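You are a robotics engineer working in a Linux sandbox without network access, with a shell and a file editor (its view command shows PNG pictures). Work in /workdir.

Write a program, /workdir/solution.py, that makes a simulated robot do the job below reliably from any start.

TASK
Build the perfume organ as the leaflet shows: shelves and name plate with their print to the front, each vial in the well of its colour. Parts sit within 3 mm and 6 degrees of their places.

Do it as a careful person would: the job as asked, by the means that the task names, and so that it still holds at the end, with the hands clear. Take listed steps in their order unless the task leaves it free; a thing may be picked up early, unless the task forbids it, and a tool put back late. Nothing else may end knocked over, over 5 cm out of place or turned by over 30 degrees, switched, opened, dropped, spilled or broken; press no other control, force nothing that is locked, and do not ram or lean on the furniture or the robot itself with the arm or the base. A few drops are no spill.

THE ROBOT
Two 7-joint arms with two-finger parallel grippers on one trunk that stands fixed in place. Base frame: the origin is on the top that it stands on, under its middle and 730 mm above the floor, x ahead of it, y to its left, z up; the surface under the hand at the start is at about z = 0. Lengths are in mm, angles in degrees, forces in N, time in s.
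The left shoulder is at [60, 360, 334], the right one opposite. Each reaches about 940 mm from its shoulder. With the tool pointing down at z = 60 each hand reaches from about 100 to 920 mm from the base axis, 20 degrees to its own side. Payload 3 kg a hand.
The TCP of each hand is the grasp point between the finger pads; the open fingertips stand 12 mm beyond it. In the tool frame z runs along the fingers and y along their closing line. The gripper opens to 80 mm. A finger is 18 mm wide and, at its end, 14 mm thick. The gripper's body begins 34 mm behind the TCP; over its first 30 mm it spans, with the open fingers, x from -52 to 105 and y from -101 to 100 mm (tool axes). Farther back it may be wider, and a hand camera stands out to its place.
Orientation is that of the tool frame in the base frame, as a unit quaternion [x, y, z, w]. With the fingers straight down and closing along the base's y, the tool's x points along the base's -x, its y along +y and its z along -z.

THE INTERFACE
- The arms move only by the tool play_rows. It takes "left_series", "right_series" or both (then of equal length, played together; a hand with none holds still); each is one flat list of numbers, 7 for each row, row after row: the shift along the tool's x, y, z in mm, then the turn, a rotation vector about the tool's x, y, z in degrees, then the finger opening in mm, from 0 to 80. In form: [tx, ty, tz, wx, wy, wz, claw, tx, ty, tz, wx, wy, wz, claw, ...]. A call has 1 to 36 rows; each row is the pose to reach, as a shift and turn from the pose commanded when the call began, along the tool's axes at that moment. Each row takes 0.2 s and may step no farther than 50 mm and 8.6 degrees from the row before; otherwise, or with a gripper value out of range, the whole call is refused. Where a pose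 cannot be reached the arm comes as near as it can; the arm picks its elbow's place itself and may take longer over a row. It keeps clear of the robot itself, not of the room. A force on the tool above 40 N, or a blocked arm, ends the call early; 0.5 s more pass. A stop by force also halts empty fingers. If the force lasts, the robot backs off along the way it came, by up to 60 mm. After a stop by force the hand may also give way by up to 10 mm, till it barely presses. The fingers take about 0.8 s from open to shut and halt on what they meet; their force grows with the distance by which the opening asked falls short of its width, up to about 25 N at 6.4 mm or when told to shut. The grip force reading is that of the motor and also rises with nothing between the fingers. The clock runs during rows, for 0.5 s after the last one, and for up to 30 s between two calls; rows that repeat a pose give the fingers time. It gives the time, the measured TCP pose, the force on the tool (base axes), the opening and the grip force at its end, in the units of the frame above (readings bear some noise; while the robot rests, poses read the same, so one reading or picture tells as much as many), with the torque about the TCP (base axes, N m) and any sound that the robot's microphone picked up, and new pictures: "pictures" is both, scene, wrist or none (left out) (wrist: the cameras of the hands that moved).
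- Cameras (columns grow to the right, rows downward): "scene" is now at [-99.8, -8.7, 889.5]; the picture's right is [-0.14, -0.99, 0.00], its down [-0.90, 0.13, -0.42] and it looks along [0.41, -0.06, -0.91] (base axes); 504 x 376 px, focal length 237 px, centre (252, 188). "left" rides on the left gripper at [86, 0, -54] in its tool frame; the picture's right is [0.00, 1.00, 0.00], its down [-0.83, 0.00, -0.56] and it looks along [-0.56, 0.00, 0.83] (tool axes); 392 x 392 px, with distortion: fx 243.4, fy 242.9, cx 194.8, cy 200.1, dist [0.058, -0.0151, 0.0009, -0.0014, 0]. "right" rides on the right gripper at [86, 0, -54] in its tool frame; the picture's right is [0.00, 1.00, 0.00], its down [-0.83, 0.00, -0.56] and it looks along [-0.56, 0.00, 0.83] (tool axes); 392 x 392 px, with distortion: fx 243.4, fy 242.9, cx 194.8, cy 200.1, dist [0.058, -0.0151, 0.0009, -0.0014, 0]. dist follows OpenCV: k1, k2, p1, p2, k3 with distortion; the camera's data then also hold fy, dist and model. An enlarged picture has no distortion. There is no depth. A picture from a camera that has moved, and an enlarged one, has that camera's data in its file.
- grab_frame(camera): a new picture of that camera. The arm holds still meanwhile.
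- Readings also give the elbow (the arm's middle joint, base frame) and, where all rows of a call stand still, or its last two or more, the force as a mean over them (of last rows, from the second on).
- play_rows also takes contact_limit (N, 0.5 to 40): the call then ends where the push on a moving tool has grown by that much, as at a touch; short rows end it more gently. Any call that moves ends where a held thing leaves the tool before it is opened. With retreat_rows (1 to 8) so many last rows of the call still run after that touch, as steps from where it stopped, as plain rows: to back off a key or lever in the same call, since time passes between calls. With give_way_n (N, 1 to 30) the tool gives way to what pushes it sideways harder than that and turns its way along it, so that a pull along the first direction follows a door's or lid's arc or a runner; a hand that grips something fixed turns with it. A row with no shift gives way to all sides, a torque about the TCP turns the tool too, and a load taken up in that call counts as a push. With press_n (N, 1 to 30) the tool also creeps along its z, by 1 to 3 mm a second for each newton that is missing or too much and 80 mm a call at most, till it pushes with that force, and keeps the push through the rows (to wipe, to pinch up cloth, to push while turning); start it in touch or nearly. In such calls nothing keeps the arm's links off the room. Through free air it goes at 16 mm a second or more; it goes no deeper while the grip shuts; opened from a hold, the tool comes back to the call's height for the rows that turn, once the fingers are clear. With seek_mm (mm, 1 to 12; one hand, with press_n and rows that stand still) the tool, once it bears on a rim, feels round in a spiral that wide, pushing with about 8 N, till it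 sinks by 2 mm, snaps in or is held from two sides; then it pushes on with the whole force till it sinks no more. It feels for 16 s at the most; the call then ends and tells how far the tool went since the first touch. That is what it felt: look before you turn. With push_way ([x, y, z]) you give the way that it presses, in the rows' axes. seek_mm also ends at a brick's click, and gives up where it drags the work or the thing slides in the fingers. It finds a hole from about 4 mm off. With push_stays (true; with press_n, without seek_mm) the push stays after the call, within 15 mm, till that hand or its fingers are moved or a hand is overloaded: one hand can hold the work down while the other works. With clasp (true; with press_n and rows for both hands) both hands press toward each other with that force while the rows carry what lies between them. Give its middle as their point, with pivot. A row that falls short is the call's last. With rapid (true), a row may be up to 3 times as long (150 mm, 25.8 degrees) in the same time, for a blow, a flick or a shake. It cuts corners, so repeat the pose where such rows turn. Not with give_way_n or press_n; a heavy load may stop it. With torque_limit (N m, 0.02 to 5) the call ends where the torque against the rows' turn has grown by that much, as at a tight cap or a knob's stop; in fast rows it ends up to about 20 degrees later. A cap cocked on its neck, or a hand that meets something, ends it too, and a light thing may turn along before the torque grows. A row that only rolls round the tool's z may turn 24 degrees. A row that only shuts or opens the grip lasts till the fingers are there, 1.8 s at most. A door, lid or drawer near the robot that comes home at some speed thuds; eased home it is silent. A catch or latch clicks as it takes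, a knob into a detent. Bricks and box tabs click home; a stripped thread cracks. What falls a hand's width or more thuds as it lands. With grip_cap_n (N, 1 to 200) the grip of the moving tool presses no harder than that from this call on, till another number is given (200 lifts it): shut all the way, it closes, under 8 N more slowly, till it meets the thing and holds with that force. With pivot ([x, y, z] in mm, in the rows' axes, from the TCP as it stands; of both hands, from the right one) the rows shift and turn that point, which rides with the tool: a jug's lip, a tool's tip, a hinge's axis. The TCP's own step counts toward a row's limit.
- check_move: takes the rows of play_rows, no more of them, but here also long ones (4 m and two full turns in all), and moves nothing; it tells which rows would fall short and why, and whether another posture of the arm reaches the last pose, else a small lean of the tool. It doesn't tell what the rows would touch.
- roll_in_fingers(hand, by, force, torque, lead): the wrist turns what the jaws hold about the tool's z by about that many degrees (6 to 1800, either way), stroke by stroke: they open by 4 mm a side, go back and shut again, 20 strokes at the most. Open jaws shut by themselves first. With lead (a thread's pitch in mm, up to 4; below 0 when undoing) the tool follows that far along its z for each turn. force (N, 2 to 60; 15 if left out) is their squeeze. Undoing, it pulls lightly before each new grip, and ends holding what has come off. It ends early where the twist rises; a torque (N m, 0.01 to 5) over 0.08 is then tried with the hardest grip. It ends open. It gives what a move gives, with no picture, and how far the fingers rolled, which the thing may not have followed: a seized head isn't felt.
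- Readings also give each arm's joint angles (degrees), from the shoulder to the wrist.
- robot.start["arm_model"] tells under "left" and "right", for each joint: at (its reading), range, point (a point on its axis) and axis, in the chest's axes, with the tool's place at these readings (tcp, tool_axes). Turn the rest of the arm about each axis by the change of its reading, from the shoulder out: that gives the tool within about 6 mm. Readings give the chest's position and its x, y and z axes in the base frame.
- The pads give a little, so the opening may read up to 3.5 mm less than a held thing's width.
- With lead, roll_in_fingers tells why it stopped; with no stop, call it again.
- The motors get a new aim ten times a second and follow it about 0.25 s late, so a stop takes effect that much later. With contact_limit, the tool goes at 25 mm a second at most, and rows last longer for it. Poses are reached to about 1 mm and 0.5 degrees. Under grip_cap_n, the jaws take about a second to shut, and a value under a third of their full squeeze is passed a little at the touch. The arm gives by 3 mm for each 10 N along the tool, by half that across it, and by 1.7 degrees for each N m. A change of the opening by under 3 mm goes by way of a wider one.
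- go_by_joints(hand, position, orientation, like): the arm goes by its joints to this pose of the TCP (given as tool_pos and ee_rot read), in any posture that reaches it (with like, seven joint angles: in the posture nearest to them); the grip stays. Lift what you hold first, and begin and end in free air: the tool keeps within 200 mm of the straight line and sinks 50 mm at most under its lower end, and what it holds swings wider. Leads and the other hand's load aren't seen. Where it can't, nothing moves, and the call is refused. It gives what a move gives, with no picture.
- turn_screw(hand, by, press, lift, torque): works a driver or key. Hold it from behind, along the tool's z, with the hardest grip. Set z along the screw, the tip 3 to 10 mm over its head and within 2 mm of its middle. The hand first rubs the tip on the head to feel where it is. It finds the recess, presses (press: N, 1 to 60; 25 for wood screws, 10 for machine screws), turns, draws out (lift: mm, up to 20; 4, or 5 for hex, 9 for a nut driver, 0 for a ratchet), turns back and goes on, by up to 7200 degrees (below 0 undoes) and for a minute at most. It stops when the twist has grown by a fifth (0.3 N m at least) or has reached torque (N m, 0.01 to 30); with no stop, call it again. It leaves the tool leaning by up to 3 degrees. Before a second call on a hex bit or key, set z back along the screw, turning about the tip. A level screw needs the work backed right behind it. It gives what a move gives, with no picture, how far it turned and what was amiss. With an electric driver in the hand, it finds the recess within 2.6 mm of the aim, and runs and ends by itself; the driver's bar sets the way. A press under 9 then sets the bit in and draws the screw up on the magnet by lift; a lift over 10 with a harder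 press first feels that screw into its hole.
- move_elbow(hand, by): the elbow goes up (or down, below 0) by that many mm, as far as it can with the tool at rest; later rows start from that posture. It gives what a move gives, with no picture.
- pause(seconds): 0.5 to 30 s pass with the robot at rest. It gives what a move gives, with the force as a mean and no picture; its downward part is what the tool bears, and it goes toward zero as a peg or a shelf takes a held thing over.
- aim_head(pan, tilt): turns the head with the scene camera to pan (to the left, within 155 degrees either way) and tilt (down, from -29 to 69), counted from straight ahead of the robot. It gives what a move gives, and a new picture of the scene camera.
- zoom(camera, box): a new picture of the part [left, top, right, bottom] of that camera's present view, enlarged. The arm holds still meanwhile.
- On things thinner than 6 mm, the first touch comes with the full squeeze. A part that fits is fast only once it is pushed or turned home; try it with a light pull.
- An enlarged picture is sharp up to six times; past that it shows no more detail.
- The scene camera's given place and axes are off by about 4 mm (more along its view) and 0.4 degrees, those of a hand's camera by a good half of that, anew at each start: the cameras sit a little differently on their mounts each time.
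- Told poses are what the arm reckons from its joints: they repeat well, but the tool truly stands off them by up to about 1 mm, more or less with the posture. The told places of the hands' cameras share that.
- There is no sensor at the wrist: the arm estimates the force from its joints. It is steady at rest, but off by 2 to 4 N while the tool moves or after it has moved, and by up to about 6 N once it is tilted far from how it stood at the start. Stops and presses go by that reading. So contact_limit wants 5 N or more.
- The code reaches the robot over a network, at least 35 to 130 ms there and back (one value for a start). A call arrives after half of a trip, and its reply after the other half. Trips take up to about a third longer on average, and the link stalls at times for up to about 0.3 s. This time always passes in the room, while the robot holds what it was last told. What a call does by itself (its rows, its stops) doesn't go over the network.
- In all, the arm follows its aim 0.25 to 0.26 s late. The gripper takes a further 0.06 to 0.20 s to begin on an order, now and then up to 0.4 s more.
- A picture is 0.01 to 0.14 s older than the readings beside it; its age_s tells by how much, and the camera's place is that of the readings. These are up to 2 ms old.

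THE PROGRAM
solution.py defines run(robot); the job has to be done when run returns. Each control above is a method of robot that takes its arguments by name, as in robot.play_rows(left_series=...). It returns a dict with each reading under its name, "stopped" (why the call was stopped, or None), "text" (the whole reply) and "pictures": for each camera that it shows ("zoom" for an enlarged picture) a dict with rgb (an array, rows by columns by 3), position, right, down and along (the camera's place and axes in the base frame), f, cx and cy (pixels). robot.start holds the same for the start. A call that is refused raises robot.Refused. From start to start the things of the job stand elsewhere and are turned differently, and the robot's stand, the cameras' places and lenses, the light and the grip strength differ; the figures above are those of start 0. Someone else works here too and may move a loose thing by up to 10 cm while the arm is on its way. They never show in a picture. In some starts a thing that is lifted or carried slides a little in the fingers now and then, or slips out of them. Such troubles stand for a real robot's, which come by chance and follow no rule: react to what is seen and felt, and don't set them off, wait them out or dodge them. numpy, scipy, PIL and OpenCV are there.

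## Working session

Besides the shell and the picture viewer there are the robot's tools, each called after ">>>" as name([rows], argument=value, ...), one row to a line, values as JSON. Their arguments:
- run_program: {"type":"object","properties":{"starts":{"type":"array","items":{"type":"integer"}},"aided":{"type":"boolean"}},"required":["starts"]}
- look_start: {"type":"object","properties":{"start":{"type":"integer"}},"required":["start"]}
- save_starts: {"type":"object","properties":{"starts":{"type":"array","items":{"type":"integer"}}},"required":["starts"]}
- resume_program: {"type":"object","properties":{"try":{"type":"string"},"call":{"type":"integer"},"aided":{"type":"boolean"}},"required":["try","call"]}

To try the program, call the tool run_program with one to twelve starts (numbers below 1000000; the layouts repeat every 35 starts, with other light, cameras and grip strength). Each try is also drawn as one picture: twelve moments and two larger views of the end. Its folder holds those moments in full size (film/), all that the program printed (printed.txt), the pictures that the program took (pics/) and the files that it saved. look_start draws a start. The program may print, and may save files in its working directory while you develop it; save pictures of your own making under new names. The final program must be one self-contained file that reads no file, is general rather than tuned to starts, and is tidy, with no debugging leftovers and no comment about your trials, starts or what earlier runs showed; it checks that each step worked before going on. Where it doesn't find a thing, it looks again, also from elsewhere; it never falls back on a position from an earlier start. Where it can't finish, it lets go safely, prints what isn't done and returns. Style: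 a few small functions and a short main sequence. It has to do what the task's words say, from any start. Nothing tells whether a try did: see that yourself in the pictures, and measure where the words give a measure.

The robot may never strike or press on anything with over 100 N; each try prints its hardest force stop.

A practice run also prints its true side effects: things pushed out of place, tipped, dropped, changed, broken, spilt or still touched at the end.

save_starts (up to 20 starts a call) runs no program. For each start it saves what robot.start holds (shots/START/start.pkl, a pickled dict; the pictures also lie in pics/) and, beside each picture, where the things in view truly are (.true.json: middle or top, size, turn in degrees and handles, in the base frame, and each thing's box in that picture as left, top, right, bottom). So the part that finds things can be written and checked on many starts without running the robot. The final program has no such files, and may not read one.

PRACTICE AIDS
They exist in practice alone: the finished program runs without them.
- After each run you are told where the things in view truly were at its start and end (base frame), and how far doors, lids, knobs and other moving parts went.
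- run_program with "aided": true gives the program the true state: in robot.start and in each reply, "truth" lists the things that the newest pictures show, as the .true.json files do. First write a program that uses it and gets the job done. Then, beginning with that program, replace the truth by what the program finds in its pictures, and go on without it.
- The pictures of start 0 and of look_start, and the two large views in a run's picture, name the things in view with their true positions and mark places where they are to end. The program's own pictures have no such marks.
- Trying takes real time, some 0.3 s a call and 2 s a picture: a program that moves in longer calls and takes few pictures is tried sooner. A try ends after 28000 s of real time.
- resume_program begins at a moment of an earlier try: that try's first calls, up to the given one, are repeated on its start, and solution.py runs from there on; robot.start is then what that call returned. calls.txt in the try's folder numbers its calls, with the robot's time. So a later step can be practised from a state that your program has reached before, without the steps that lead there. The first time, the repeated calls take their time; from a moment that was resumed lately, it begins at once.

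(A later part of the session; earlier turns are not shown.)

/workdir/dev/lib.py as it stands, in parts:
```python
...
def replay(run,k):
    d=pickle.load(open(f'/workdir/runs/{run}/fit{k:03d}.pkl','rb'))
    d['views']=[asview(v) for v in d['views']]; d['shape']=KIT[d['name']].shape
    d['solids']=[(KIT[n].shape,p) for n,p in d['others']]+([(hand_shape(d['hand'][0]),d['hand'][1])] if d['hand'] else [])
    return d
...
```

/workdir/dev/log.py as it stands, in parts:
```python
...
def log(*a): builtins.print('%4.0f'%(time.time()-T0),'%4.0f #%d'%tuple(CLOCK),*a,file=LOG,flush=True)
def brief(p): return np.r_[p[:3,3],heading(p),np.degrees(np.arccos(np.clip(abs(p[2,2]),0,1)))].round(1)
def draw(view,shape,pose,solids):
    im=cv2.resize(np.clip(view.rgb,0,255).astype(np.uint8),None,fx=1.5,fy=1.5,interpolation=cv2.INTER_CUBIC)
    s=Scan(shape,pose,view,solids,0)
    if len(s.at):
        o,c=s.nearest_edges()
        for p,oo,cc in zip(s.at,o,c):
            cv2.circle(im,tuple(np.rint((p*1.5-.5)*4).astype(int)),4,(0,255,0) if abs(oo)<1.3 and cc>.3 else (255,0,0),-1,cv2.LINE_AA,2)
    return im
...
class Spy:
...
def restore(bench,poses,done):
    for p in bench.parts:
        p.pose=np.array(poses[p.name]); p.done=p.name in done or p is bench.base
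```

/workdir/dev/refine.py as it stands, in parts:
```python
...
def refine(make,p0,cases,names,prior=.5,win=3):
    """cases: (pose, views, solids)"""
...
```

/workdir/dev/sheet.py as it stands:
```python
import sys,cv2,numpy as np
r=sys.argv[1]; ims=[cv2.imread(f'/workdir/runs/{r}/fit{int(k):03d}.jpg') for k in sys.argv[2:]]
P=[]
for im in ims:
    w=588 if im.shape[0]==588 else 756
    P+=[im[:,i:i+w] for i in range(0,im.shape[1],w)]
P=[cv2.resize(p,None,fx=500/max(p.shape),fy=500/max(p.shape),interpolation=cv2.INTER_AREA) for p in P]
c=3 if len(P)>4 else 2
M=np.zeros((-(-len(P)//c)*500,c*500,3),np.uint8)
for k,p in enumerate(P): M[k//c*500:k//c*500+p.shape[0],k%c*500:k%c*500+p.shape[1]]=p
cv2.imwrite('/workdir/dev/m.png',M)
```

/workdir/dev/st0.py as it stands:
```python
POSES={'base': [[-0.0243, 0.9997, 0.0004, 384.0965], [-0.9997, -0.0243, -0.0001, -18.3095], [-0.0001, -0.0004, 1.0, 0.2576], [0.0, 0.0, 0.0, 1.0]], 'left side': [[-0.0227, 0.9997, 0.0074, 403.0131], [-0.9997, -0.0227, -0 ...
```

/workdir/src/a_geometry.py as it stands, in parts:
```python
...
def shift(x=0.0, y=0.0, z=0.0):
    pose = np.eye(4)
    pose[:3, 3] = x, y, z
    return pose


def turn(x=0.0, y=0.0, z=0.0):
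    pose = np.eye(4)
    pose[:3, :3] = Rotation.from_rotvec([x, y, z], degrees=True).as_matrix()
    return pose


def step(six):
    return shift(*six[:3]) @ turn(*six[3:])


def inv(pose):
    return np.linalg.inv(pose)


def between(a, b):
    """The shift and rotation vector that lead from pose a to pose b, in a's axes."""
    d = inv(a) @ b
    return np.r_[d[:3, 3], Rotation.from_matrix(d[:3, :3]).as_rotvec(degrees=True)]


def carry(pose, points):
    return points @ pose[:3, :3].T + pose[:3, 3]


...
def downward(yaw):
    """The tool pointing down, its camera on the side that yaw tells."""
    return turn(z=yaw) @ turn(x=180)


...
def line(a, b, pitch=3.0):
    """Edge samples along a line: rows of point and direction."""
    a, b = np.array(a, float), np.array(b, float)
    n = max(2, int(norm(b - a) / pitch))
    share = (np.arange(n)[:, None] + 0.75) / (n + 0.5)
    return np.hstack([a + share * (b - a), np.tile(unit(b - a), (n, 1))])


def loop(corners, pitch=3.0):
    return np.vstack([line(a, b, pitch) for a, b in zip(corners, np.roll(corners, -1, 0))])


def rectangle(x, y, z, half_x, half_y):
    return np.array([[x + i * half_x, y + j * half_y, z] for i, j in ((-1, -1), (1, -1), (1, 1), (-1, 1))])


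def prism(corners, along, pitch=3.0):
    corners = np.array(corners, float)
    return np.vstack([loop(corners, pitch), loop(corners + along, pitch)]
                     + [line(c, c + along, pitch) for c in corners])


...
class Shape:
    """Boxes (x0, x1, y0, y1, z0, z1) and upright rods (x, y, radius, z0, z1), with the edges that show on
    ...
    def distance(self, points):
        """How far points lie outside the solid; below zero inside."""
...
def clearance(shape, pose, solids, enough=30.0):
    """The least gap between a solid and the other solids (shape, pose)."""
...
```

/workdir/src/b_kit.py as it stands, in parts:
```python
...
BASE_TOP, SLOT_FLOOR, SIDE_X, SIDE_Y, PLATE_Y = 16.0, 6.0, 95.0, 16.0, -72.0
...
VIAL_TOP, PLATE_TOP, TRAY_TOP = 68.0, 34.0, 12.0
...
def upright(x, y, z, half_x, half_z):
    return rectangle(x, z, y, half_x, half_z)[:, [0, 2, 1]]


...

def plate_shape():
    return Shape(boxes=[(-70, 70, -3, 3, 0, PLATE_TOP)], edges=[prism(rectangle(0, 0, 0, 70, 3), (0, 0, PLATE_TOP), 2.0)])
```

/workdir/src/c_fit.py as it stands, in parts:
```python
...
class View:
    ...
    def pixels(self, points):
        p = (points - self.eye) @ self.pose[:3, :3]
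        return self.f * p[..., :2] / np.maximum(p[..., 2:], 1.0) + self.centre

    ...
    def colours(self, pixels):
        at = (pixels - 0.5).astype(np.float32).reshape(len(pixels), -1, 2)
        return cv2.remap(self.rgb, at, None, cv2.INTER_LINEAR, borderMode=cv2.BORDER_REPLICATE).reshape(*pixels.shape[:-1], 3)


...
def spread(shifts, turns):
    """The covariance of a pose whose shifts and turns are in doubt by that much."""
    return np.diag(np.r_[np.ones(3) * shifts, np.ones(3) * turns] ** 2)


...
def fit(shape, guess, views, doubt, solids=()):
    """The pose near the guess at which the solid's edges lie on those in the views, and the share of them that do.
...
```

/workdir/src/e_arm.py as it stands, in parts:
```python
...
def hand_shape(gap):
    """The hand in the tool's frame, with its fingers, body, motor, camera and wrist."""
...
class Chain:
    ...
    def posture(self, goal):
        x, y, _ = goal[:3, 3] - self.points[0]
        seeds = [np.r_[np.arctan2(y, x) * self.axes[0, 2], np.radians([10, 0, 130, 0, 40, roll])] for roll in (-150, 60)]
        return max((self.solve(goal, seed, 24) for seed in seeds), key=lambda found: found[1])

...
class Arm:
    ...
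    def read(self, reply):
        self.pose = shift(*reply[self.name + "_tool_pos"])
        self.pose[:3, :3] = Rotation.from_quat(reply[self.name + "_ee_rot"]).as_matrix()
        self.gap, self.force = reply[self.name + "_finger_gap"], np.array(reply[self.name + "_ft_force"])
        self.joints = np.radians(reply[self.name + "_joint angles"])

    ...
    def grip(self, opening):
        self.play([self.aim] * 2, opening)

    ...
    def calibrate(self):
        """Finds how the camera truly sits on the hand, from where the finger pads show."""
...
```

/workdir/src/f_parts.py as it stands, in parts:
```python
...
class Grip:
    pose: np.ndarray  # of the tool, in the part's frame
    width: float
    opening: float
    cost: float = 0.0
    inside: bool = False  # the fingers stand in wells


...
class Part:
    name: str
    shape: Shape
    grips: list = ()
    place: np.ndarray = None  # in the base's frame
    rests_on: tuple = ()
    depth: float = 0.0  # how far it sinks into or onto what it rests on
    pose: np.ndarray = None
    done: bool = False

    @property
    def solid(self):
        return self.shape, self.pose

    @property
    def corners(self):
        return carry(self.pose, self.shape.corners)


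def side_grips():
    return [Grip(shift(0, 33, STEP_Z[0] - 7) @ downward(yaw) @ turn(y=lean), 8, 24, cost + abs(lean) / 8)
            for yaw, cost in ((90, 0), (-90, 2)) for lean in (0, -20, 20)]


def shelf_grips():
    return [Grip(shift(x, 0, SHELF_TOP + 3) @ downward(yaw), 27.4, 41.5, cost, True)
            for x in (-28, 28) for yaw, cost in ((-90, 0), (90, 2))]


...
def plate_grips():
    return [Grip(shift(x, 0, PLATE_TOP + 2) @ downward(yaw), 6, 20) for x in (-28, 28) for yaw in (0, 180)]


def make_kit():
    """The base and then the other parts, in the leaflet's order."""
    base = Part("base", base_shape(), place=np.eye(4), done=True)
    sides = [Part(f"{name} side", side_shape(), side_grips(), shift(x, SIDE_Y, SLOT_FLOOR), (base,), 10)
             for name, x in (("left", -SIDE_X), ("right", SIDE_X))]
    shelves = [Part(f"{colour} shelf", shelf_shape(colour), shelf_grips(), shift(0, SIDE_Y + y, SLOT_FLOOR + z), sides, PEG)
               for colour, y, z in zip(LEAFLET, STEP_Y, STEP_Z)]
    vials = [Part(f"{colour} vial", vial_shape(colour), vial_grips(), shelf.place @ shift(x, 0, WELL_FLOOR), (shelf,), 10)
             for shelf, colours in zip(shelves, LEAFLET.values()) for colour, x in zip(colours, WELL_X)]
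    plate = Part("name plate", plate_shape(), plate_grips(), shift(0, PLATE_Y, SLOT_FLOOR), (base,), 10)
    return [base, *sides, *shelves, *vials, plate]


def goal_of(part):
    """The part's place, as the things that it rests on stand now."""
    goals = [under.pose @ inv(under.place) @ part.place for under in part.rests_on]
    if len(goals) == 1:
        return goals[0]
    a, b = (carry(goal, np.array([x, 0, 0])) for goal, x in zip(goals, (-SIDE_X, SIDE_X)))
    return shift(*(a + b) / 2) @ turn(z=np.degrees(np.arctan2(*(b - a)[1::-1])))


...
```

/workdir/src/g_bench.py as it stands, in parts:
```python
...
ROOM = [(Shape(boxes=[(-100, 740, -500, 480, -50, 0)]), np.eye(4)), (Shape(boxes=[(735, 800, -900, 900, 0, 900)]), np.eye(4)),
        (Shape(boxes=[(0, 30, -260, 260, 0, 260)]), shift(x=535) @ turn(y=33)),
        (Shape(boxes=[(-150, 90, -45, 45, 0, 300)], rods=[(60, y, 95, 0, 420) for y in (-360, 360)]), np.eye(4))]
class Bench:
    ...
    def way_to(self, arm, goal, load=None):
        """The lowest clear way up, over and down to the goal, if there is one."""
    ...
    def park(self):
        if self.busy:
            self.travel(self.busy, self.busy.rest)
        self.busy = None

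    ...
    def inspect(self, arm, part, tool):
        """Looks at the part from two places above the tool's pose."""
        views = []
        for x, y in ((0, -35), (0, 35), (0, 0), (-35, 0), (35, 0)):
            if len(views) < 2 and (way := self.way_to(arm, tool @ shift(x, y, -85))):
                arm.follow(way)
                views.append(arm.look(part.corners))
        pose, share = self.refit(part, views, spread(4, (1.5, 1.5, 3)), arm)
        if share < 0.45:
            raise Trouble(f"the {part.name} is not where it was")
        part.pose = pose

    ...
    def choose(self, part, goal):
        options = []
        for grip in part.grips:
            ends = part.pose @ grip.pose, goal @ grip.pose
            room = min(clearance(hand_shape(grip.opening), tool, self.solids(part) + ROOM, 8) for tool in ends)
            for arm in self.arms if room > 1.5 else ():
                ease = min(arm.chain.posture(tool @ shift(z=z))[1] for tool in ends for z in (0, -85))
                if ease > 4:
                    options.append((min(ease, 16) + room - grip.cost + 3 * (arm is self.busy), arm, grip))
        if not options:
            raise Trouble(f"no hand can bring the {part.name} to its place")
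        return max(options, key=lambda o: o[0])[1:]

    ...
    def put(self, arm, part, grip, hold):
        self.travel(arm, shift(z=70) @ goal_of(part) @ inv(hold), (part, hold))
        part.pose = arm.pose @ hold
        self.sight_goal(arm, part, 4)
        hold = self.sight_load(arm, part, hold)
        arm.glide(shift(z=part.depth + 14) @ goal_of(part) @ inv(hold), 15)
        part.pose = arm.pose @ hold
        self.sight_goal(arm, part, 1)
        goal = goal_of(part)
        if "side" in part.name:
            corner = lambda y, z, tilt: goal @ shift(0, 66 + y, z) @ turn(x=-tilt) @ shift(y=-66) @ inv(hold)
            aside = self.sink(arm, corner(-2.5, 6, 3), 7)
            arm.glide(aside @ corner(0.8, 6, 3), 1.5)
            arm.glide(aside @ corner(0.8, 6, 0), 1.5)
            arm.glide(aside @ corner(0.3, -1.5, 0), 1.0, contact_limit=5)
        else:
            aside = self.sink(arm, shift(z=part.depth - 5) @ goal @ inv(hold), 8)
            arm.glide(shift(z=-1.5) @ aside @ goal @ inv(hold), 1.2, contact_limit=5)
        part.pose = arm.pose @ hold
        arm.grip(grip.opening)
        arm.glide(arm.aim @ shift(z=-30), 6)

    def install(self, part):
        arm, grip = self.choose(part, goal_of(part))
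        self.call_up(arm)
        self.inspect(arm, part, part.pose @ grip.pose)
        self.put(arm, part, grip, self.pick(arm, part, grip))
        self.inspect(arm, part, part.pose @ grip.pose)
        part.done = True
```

View /workdir/dev/m.png

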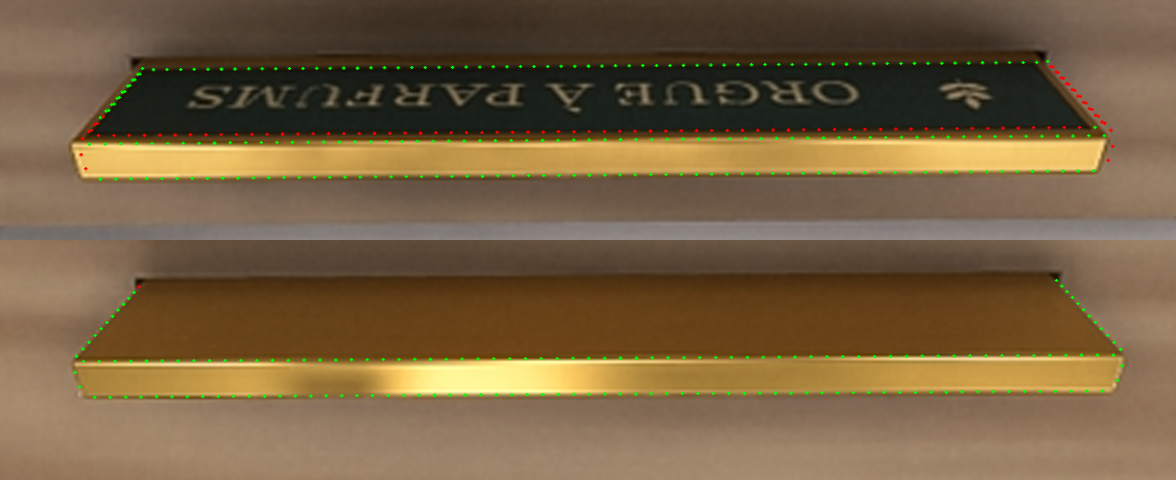

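```bash
cd /workdir/dev; cat > t10.py <<'E'
from refine import *
d=replay('019_start0',1)
def make(p):
    T,fx,z0,z1=p; L=69.8; H=34
    return Shape(boxes=[(-L,L,-T,T,0,H)],edges=[prism(rectangle(0,0,0,L,T),(0,0,H),2.1),loop(upright(0,-T,(z0+z1)/2,fx,(z1-z0)/2),2.1)])
for p0 in ([2.8,68,11,32],[2.8,67.5,12,32.5]):
    cases=[]
    for v in d['views']:
        pose,s=fit(make(p0),d['result'][0],[v],spread((1.5,1.5,.5),.3),d['solids']); print(brief(pose),s); cases.append((pose,[v],d['solids']))
    p,c=refine(make,p0,cases,'T fx z0 z1',prior=.1,win=3); print([brief(x[0]) for x in c])
ims=[draw(v,[(make(p),cc[0])],d['solids'],k=3) for v,cc in zip(d['views'],c)]
cv2.imwrite('m.png',np.vstack([ims[0][480:720],ims[1][480:720],np.rot90(ims[2])[520:800]])[...,::-1])
E
python3 t10.py
```

```text
[486.76 279.81   4.16 -89.47  -0.24   0.01] 0.7407407407407407
[486.97 280.95   4.01 -89.38   0.51  -0.01] 0.99375
[486.87 280.47   4.56 -89.4    0.09  -0.05] 0.9838709677419355
rms 0.77 0.4 {'T': 2.7, 'fx': 69.26, 'z0': 10.8, 'z1': 33.73}
rms 0.61 0.54 {'T': 2.72, 'fx': 69.72, 'z0': 10.7, 'z1': 33.91}
rms 0.57 0.57 {'T': 2.69, 'fx': 69.78, 'z0': 9.71, 'z1': 33.97}
sd [0.01 0.09 0.25 0.05]
[array([487.39, 279.78,   3.84, -89.15,   0.36,   0.66]), array([486.86, 280.84,   4.19, -89.51,   0.07,   0.12]), array([486.11, 275.56,   9.86, -90.01,   1.64,  -2.46])]
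[486.45 279.26   4.64 -89.5   -0.3   -0.02] 0.7058823529411765
[486.97 280.95   4.01 -89.38   0.51  -0.01] 0.99375
[486.57 280.16   4.73 -89.39  -0.26  -0.04] 0.9436619718309859
rms 0.9 0.5 {'T': 2.75, 'fx': 68.13, 'z0': 11.84, 'z1': 33.95}
rms 0.52 0.51 {'T': 2.77, 'fx': 68.36, 'z0': 12.61, 'z1': 33.9}
rms 0.45 0.46 {'T': 2.76, 'fx': 68.37, 'z0': 12.46, 'z1': 33.92}
sd [0.01 0.21 0.35 0.05]
[array([485.37, 279.76,   3.96, -89.42,  -3.01,   0.18]), array([487.11, 280.92,   3.77, -89.4 ,   0.89,  -0.07]), array([485.58, 277.  ,   8.25, -89.89,  -0.1 ,  -1.94])]
```

View /workdir/dev/m.png

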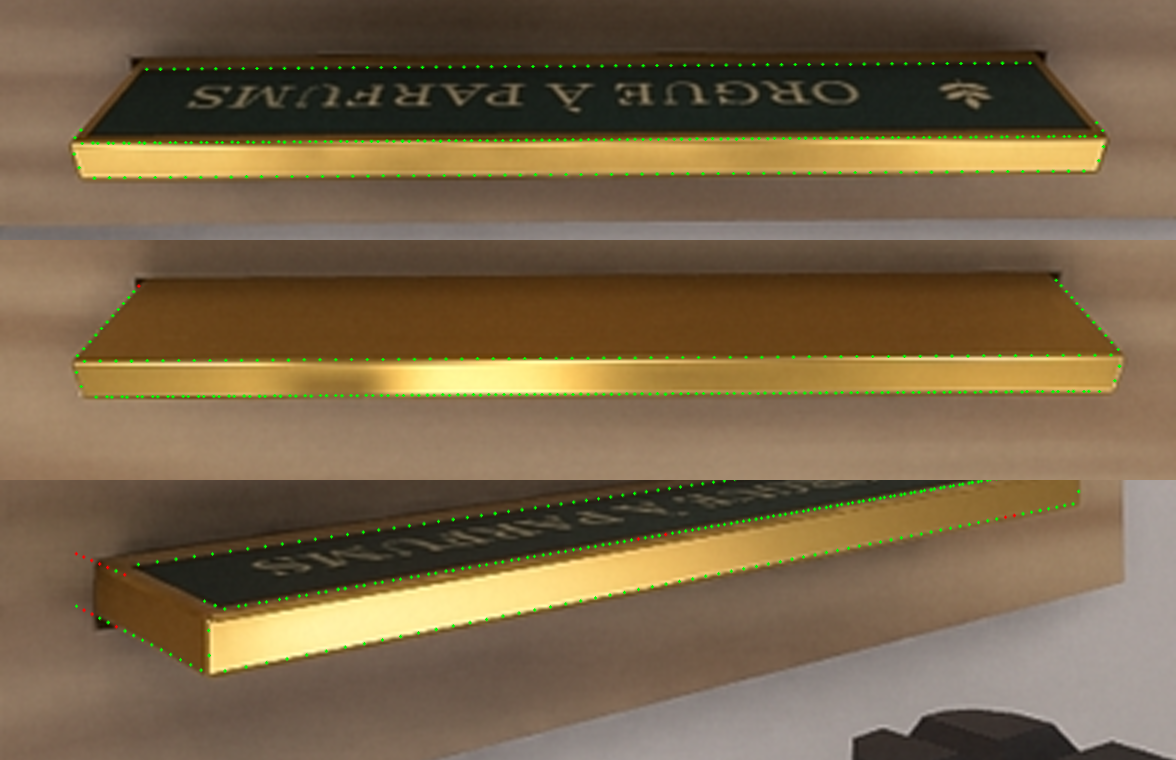

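```bash
cd /workdir/dev; cat > t10.py <<'E'
from refine import *
d=replay('019_start0',1)
top=Shape(boxes=[(-70,70,-3,3,0,34)],edges=[loop(rectangle(0,0,34,69.8,2.75),1.0)])
g=shift(486.9,280.5,4)@turn(z=-89.4)
ims=[]
for v in (d['views'][0],d['views'][2]):
    pose,s=fit(top,g,[v],spread((1.5,1.5,.05),(.05,.05,.3)),d['solids']); print(brief(pose),s)
    X,Z=np.meshgrid(np.arange(-75,75,.125),np.arange(38,2,-.125))
    im=np.clip(v.colours(v.pixels(carry(pose,np.dstack([X,X*0-3,Z]))))*1.6,0,255).astype(np.uint8)
    for z in range(4,38,2): cv2.line(im,(0,int((38-z)*8)),(14 if z%10 else 30,int((38-z)*8)),(0,255,255))
    for x in range(-74,75,2): cv2.line(im,(int((x+75)*8),0),(int((x+75)*8),10 if x%10 else 25),(0,255,255))
    ims.append(im)
cv2.imwrite('m.png',np.vstack(ims)[...,::-1])
E
python3 t10.py
```

```text
[487.06 279.8    4.   -89.49  -0.     0.  ] 1.0
[486.84 281.21   4.01 -89.25   0.01  -0.  ] 0.9513888888888888
```

View /workdir/dev/m.png

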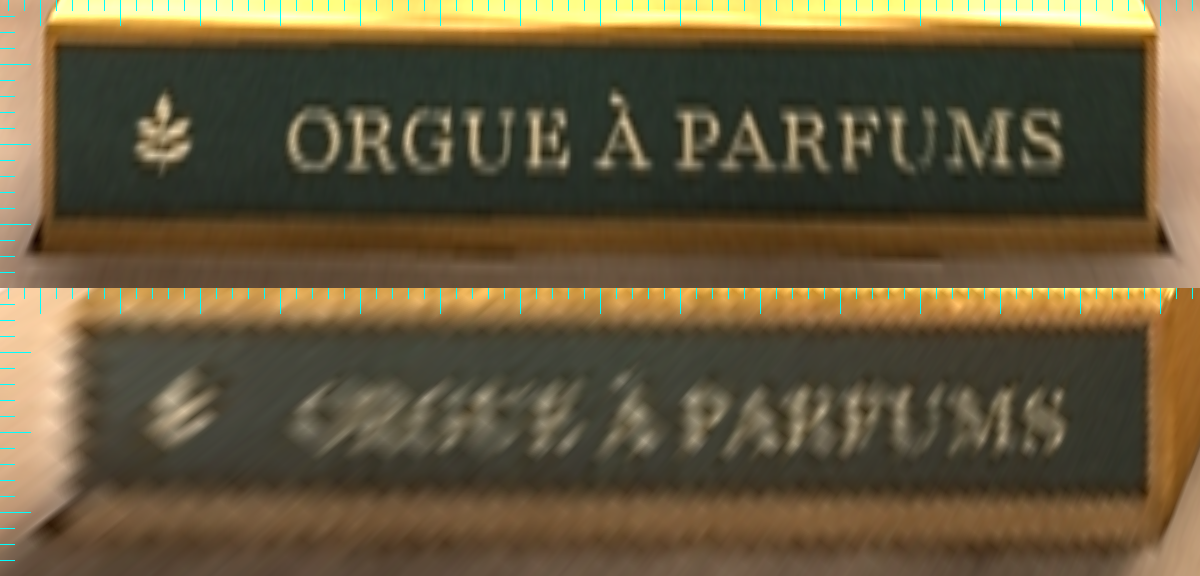

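```bash
cd /workdir; ls runs/002_start1/pics runs/003_start0/pics runs/004_start0/pics | head -80; ls dev/*.png
```

```text
runs/002_start1/pics:
000_left.json
000_left.png
000_right.json
000_right.png
000_scene.json
000_scene.png

runs/003_start0/pics:
000_left.json
000_left.png
000_right.json
000_right.png
000_scene.json
000_scene.png
001_zoom.json
001_zoom.png
002_zoom.json
002_zoom.png
003_zoom.json
003_zoom.png
004_zoom.json
004_zoom.png
005_zoom.json
005_zoom.png
006_zoom.json
006_zoom.png
007_zoom.json
007_zoom.png
008_zoom.json
008_zoom.png

runs/004_start0/pics:
000_left.json
000_left.png
000_right.json
000_right.png
000_scene.json
000_scene.png
003_left.json
003_left.png
003_scene.json
003_scene.png
004_zoom.json
004_zoom.png
006_left.json
006_left.png
007_zoom.json
007_zoom.png
008_right.json
008_right.png
011_left.json
011_left.png
012_zoom.json
012_zoom.png
dev/m.png
dev/m2.png
```

```bash
cd /workdir; python3 - <<'E'
import cv2,numpy as np,glob
fs=sorted(glob.glob('runs/003_start0/pics/*zoom.png'))+sorted(glob.glob('runs/004_start0/pics/*zoom.png'))
P=[cv2.resize(cv2.imread(f),(300,224)) for f in fs]
for p,f in zip(P,fs): cv2.putText(p,f[5:8]+f[-13:-9],(3,15),0,.5,(0,255,255),1)
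P+=[P[0]*0]*(-len(P)%4)
cv2.imwrite('dev/m.png',np.vstack([np.hstack(P[i:i+4]) for i in range(0,len(P),4)]))
E
```

```text
(no output)
```

View /workdir/dev/m.png

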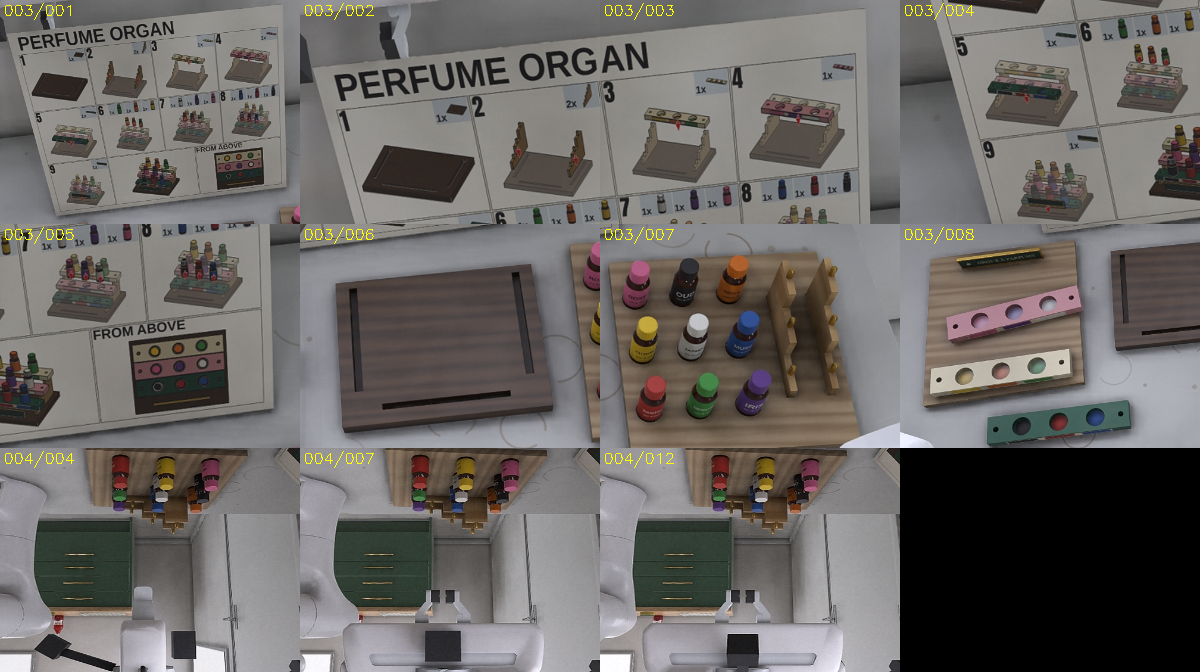

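```bash
cd /workdir/dev; cat > t11.py <<'E'
from lib import *
kit=make_kit(); solids=[(p.shape,p.place) for p in kit[:-1]]+[ROOM[0]]
plate=kit[-1]
def seat(beta,s):  # front face s deep under the front rim
    return shift(0,PLATE_Y-3.45,BASE_TOP)@turn(x=beta)@shift(0,3,-s)
for beta in (6,8,10,12,14):
    s=min(6,(6.9-6*np.cos(np.radians(beta)))/np.sin(np.radians(beta)))-.5
    R=[]
    for x in (62,64,66,68):
      for dz in (0,2,4):
        for a in (25,30,35,40,45):
            g=shift(x,0,PLATE_TOP+dz)@downward(180)@turn(y=-a)
            if g[0,2]>0: g=shift(x,0,PLATE_TOP+dz)@downward(180)@turn(y=a)
            t=seat(beta,s)@g
            X,Z=np.meshgrid(np.arange(-9,9,.5),np.arange(-6,9.5,.5)); pad=carry(g,np.dstack([X,X*0,Z]))
            area=(plate.shape.distance(pad)<0).sum()*.25
            R.append((round(clearance(hand_shape(12),t,solids),1),x,dz,a,area))
    print(beta,round(s,1))
    for lo in (40,60,80,100): print('   ',lo,[tuple(map(float,r)) for r in sorted([r for r in R if r[4]>=lo])[::-1][:3]])
E
python3 t11.py
```

```text
6 5.5
    40 [(0.2, 68.0, 4.0, 30.0, 53.25), (-1.3, 68.0, 2.0, 30.0, 80.75), (-1.6, 66.0, 4.0, 30.0, 69.5)]
    60 [(-1.3, 68.0, 2.0, 30.0, 80.75), (-1.6, 66.0, 4.0, 30.0, 69.5), (-1.7, 66.0, 2.0, 30.0, 101.0)]
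    80 [(-1.3, 68.0, 2.0, 30.0, 80.75), (-1.7, 66.0, 2.0, 30.0, 101.0), (-2.3, 62.0, 4.0, 35.0, 84.0)]
    100 [(-1.7, 66.0, 2.0, 30.0, 101.0), (-3.1, 68.0, 0.0, 25.0, 104.25), (-3.3, 68.0, 0.0, 30.0, 106.0)]
8 5.5
    40 [(1.3, 68.0, 4.0, 30.0, 53.25), (1.2, 68.0, 2.0, 30.0, 80.75), (0.3, 68.0, 4.0, 35.0, 54.0)]
    60 [(1.2, 68.0, 2.0, 30.0, 80.75), (0.3, 66.0, 4.0, 35.0, 69.5), (0.3, 64.0, 4.0, 35.0, 79.75)]
    80 [(1.2, 68.0, 2.0, 30.0, 80.75), (-0.7, 68.0, 0.0, 30.0, 106.0), (-0.7, 66.0, 2.0, 30.0, 101.0)]
    100 [(-0.7, 68.0, 0.0, 30.0, 106.0), (-0.7, 66.0, 2.0, 30.0, 101.0), (-0.8, 66.0, 0.0, 30.0, 130.25)]
10 5.2
    40 [(3.1, 66.0, 4.0, 35.0, 69.5), (2.2, 68.0, 4.0, 30.0, 53.25), (2.1, 68.0, 4.0, 35.0, 54.0)]
    60 [(3.1, 66.0, 4.0, 35.0, 69.5), (2.1, 68.0, 0.0, 30.0, 106.0), (1.7, 68.0, 2.0, 30.0, 80.75)]
    80 [(2.1, 68.0, 0.0, 30.0, 106.0), (1.7, 68.0, 2.0, 30.0, 80.75), (1.2, 66.0, 2.0, 35.0, 101.25)]
    100 [(2.1, 68.0, 0.0, 30.0, 106.0), (1.2, 66.0, 2.0, 35.0, 101.25), (1.2, 64.0, 2.0, 35.0, 115.25)]
12 4.5
    40 [(4.5, 68.0, 4.0, 35.0, 54.0), (3.4, 68.0, 2.0, 35.0, 81.25), (3.4, 66.0, 2.0, 35.0, 101.25)]
    60 [(3.4, 68.0, 2.0, 35.0, 81.25), (3.4, 66.0, 2.0, 35.0, 101.25), (3.3, 64.0, 4.0, 40.0, 78.5)]
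    80 [(3.4, 68.0, 2.0, 35.0, 81.25), (3.4, 66.0, 2.0, 35.0, 101.25), (2.5, 62.0, 4.0, 40.0, 82.5)]
    100 [(3.4, 66.0, 2.0, 35.0, 101.25), (2.4, 66.0, 0.0, 35.0, 131.5), (1.8, 68.0, 0.0, 35.0, 107.75)]
14 4.0
    40 [(5.6, 68.0, 4.0, 40.0, 56.0), (5.2, 66.0, 4.0, 40.0, 69.5), (4.7, 68.0, 4.0, 35.0, 54.0)]
    60 [(5.2, 66.0, 4.0, 40.0, 69.5), (4.4, 68.0, 0.0, 35.0, 107.75), (4.3, 64.0, 4.0, 40.0, 78.5)]
    80 [(4.4, 68.0, 0.0, 35.0, 107.75), (4.1, 68.0, 2.0, 40.0, 81.5), (4.0, 68.0, 2.0, 35.0, 81.25)]
    100 [(4.4, 68.0, 0.0, 35.0, 107.75), (3.5, 66.0, 0.0, 35.0, 131.5), (3.5, 64.0, 2.0, 40.0, 112.25)]
```

```bash
cd /workdir; python3 - <<'E'
import re
def sub(f,a,b):
    s=open(f).read(); assert a in s,(f,a); open(f,'w').write(s.replace(a,b))
sub('src/b_kit.py','''    return Shape(boxes=[(-70, 70, -3, 3, 0, PLATE_TOP)], edges=[prism(rectangle(0, 0, 0, 70, 3), (0, 0, PLATE_TOP), 2.0)])''',
'''    return Shape(boxes=[(-70, 70, -3, 3, 0, PLATE_TOP)],
                 edges=[prism(rectangle(0, 0, 0, 69.8, 2.75), (0, 0, PLATE_TOP), 2.0),
                        loop(rectangle(0, 0, PLATE_TOP, 69.8, 2.75), 0.8)[np.r_[175:180, 354:360]],
                        loop(upright(0, -3, 22, 68.3, 10.7))])''')
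sub('src/b_kit.py','''                 edges=[prism(rectangle(0, 0, 0, 69.8, 2.75), (0, 0, PLATE_TOP), 2.0),
                        loop(rectangle(0, 0, PLATE_TOP, 69.8, 2.75), 0.8)[np.r_[175:180, 354:360]],
                        loop(upright(0, -3, 22, 68.3, 10.7))])''','''                 edges=[prism(rectangle(0, 0, 0, 69.8, 2.75), (0, 0, PLATE_TOP), 2.0), *ends,
                        loop(upright(0, -3, 22, 68.3, 10.7))])''')
sub('src/b_kit.py','''def plate_shape():
''','''def plate_shape():
    ends = [line((x, -2, PLATE_TOP), (x, 2, PLATE_TOP), 0.6) for x in (-69.8, 69.8)]
''')
sub('src/f_parts.py','''    inside: bool = False  # the fingers stand in wells
''','''    corner: np.ndarray = None  # of the part, that enters a slot first; x points out of the part
''')
sub('src/f_parts.py','''    pose: np.ndarray = None
    done''','''    entry: tuple = (0, 0, 0, 0, 0, 0)  # where it is let go, seen from its place
    pose: np.ndarray = None
    done''')
sub('src/f_parts.py','''turn(y=lean), 8, 24, cost + abs(lean) / 8)
''','''turn(y=lean), 8, 24, cost + abs(lean) / 8,
                 shift(y=66) @ turn(z=90))
''')
sub('src/f_parts.py',"41.5, cost, True)","41.5, cost)")
sub('src/f_parts.py','''    return [Grip(shift(x, 0, PLATE_TOP + 2) @ downward(yaw), 6, 20) for x in (-28, 28) for yaw in (0, 180)]''',
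'''    return [Grip(end @ shift(-4, 0, PLATE_TOP + 2) @ downward(180) @ turn(y=34), 6, 16, 0, end)
            for end in (turn(z=yaw) @ shift(x=70) for yaw in (0, 180))]''')
sub('src/f_parts.py','''shift(0, PLATE_Y, SLOT_FLOOR), (base,), 10)''','''shift(0, PLATE_Y, SLOT_FLOOR), (base,), 4,
                 entry=(0, 0.2, 6, 12, 0, 0))''')
sub('src/f_parts.py','''    if len(goals) == 1:
        return goals[0]
''','''    if len(goals) == 1:
        return goals[0] @ step(part.entry)
''')
sub('src/g_bench.py','''self.way_to(arm, tool @ shift(x, y, -85))''','''self.way_to(arm, shift(z=85) @ tool @ shift(x, y))''')
sub('src/g_bench.py','''arm.chain.posture(tool @ shift(z=z))[1] for tool in ends for z in (0, -85))''','''arm.chain.posture(shift(z=z) @ tool)[1] for tool in ends for z in (0, 85))''')
sub('src/g_bench.py','''        if "side" in part.name:
            corner = lambda y, z, tilt: goal @ shift(0, 66 + y, z) @ turn(x=-tilt) @ shift(y=-66) @ inv(hold)
''','''        if grip.corner is not None:
            corner = lambda x, z, tilt: shift(z=z + part.depth - 10 if z > 0 else z) @ goal @ grip.corner @ shift(x) @ turn(y=tilt) @ inv(hold @ grip.corner)
''')
E
cat > dev/m_pl.py <<'E'
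def run(robot):
    robot=Spy(robot)
    for n in ('left','right'):
        if n not in robot.start['pictures']: robot.start['pictures'][n]=robot.grab_frame(camera=n)['pictures'][n]
    bench=Bench(robot); restore(bench,POSES,[p.name for p in bench.parts[:-1]])
    for arm in bench.arms: arm.calibrate()
    part=bench.parts[-1]
    try:
        bench.install(part); bench.park()
        log('REL',between(bench.base.pose@part.place,part.pose))
    except Trouble as e:
        log('TROUBLE',e); print(e)
E
python3 dev/build.py log.py st0.py m_pl.py; cd dev; python3 - <<'E'
from lib import *
g=plate_grips()[0]; print(g.pose.round(2))
kit=make_kit(); solids=[(p.shape,p.place) for p in kit[:-1]]+[ROOM[0]]; P=kit[-1]
for g in plate_grips():
  for tilt in (0,3):
    t=P.place@step(P.entry)@g.corner@turn(y=tilt)@inv(g.corner)@g.pose
    print([round(clearance(hand_shape(16),shift(z=z)@t,solids),1) for z in (-1.5,0,5,10,20,40,70)],[round(clearance(hand_shape(16),t@shift(z=-z),solids),1) for z in (5,10,20,30)])
E
```

```text
845 lines
[[-0.83  0.   -0.56 66.  ]
 [ 0.    1.    0.    0.  ]
 [ 0.56  0.   -0.83 36.  ]
 [ 0.    0.    0.    1.  ]]
[np.float64(2.5), np.float64(2.7), np.float64(2.7), np.float64(2.7), np.float64(5.2), np.float64(9.5), np.float64(14.5)] [np.float64(4.6), np.float64(6.2), np.float64(7.3), np.float64(11.5)]
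[np.float64(1.3), np.float64(2.5), np.float64(5.1), np.float64(5.2), np.float64(6.9), np.float64(11.9), np.float64(14.6)] [np.float64(6.0), np.float64(7.3), np.float64(7.3), np.float64(11.8)]
[np.float64(2.5), np.float64(2.7), np.float64(2.7), np.float64(2.7), np.float64(5.2), np.float64(9.5), np.float64(14.5)] [np.float64(4.6), np.float64(6.2), np.float64(7.3), np.float64(11.5)]
[np.float64(1.3), np.float64(2.5), np.float64(5.1), np.float64(5.2), np.float64(6.9), np.float64(11.9), np.float64(14.6)] [np.float64(6.0), np.float64(7.3), np.float64(7.3), np.float64(11.8)]
```

>>> resume_program(try="018_start0", call=439, aided=true)

```text
start 0: the program ran to its end; ended at 544 s after 41 calls; force stops 0; side effects: none; picture: runs/020_start0/film.png
truly, at the start (base frame, mm): organ base middle [382.0, -19.0, 8.0], turned -92.0 degrees; stepped side middle [353.0, -359.0, 52.0], turned -95.0 degrees; stepped side middle [349.0, -404.0, 52.0], turned -95.0 degrees; green organ shelf middle [184.0, 194.0, 8.0], turned -91.0 degrees; black essence vial middle [433.0, -262.0, 43.0], turned -95.0 degrees; red essence vial middle [294.0, -195.0, 43.0], turned -95.0 degrees; blue essence vial middle [357.0, -311.0, 43.0], turned -95.0 degrees; pink organ shelf middle [377.0, 257.0, 20.0], turned -82.0 degrees; pink essence vial middle [438.0, -207.0, 43.0], turned -95.0 degrees; purple essence vial middle [285.0, -305.0, 43.0], turned -95.0 degrees; white essence vial middle [361.0, -256.0, 43.0], turned -95.0 degrees; cream organ shelf middle [275.0, 278.0, 20.0], turned -90.0 degrees; yellow essence vial middle [366.0, -201.0, 43.0], turned -95.0 degrees; orange essence vial middle [428.0, -317.0, 43.0], turned -95.0 degrees; green essence vial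 middle [290.0, -250.0, 43.0], turned -95.0 degrees; name plate middle [485.0, 280.0, 21.0], turned -90.0 degrees
truly, at the end (base frame, mm): organ base middle [383.0, -19.0, 8.0], turned -92.0 degrees; stepped side middle [403.0, 76.0, 54.0], turned -92.0 degrees; stepped side middle [397.0, -114.0, 54.0], turned -92.0 degrees; green organ shelf middle [356.0, -18.0, 40.0], turned -91.0 degrees; black essence vial middle [357.0, 38.0, 72.0], turned -92.0 degrees; red essence vial middle [357.0, -18.0, 72.0], turned -92.0 degrees; blue essence vial middle [355.0, -73.0, 72.0], turned -91.0 degrees; pink organ shelf middle [400.0, -19.0, 68.0], turned -92.0 degrees; pink essence vial middle [402.0, 37.0, 100.0], turned -92.0 degrees; purple essence vial middle [401.0, -19.0, 100.0], turned -91.0 degrees; white essence vial middle [399.0, -75.0, 100.0], turned -91.0 degrees; cream organ shelf middle [444.0, -20.0, 96.0], turned -92.0 degrees; yellow essence vial middle [447.0, 36.0, 128.0], turned -92.0 degrees; orange essence vial middle [444.0, -20.0, 128.0], turned -92.0 degrees; green essence vial middle [442.0, -76.0, 128.0], turned -92.0 degrees; name plate middle [312.0, -17.0, 24.0], turned -92.0 degrees
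```

```bash
cd /workdir; cut -c1-230 runs/020_start0/log.txt; python3 dev/sheet.py 020_start0 1 2 3 4 5
```

```text
   9  500 #3     l 2  [218.5, 799.7, 418.1] gap 70.2 F [-0.6, 0.4, 0.4]  err [-0.1  0.  -0.1]
  12  502 #6     r 2  [221.9, -801.0, 417.1] gap 70.0 F [0.3, 1.1, 0.6]  err [-0.2 -0.1  0. ]
  13  502 #8 install name plate
  13  502 #8 choose name plate
  13  502 #8   -> left [-66.   0.  36.  -0. -34.  -0.]
  17  506 #9     l 16  [520.4, 347.2, 124.3] gap 70.2 F [-1.4, 0.7, -2.2]  err [ 0.4  1.2 -0.7]
  19  507 #11     l 3  [450.2, 346.5, 124.1] gap 70.2 F [-0.2, 2.5, -0.3]  err [ 0.2  0.5 -0.9]
  21  507 #12   fit 1 name plate 0.93 d [ 0.04  0.21 -0.95 -0.37  0.29  0.63] at [485.2 280.    3.1 -89.4   0.5]
  21  507 #12 pick left name plate
  23  509 #13     l 3  [485.4, 371.1, 75.9] gap 16.4 F [-1.1, 1.0, -1.1]  err [ 0.7  0.4 -0.9]
  24  510 #14     l 5  [485.0, 353.5, 51.1] gap 16.4 F [0.4, 2.6, 0.2]  err [ 0.3 -0.   0.1]
  27  512 #15     l 7 {'contact_limit': 7} [484.8, 345.5, 39.3] gap 16.4 F [-0.2, 2.2, -0.7]  err [ 0.1 -0.3 -0.1]
  29  514 #16     l 2  [484.8, 345.5, 39.4] gap 5.4 F [-1.3, 2.4, 0.0]  err [ 0.  -0.1  0.1]
  32  516 #17     l 7  [485.0, 345.5, 69.0] gap 5.4 F [-1.5, 1.8, -1.8]  err [ 0.2 -0.1 -0.4]
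  32  516 #17 put left name plate
  41  520 #18     l 19  [307.2, 50.1, 118.1] gap 5.4 F [-1.9, 2.4, 0.4]  err [0.7 0.8 0.6]
  43  520 #19   fit 2 base 0.97 d [ 0.24 -0.76  0.09 -0.02  0.03 -0.23] at [383.3 -18.5   0.3 -91.6   0. ]
  45  520 #20   fit 3 name plate 1.00 d [-0.21  0.14  0.82 -0.01  0.29 -0.  ] at [313.  -16.2  83.7 -91.3  11.8]
  48  522 #21     l 5  [306.2, 49.2, 65.1] gap 5.4 F [-1.4, 0.5, -0.4]  err [ 0.2 -0.1  0.5]
  49  522 #22   fit 4 base 0.99 d [ 0.1   0.18 -0.23  0.01 -0.    0.09] at [383.5 -18.6   0.1 -91.5   0. ]
  53  524 #23     l 6  [306.2, 48.8, 53.4] gap 5.4 F [-0.1, 2.5, -1.1]  err [ 0.2  0.3 -0.1]
  57  527 #24     l 9 {'contact_limit': 5} [306.9, 48.6, 45.8] gap 5.4 F [-0.4, 1.8, 0.8]  err [0.9 0.1 0.3]
  61  528 #25     l 4  [306.5, 51.2, 46.4] gap 5.4 F [0.6, 1.0, -0.2]  err [ 0.4 -0.6 -0.1]
  67  531 #26     l 10  [306.4, 49.9, 46.7] gap 5.4 F [2.2, 1.5, 0.6]  err [ 0.3 -0.   0.4]
  69  532 #27     l 3 {'contact_limit': 5} [306.5, 49.5, 45.3] gap 5.4 F [2.8, 1.7, 1.8]  err [0.4 0.1 0.5]
  73  533 #28     l 2  [306.5, 49.5, 45.2] gap 16.4 F [-1.9, 0.5, -0.5]  err [0.2 0.  0.2]
  75  535 #29     l 6  [300.9, 65.7, 69.1] gap 16.4 F [0.7, 1.2, -1.6]  err [-0.8 -0.8 -0.3]
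  77  537 #30     l 5  [340.5, 49.2, 138.3] gap 16.4 F [-2.3, 2.2, -0.8]  err [-0.2  0.4 -0.3]
  79  538 #32     l 3  [272.2, 50.8, 124.1] gap 16.4 F [0.1, 2.7, -0.7]  err [0. 0. 0.]
  81  538 #33   fit 5 name plate 0.87 d [ 0.27  4.48 -3.85 -2.23  0.63 -0.1 ] at [317.2 -16.8   8.3 -91.6   9.7]
  87  544 #34     l 25  [219.6, 799.8, 421.7] gap 16.4 F [0.1, -0.3, -0.6]  err [-0.4 -0.2  1.7]
  87  544 #34 REL [-0.03  5.63  2.23  9.7   0.57 -0.12]
```

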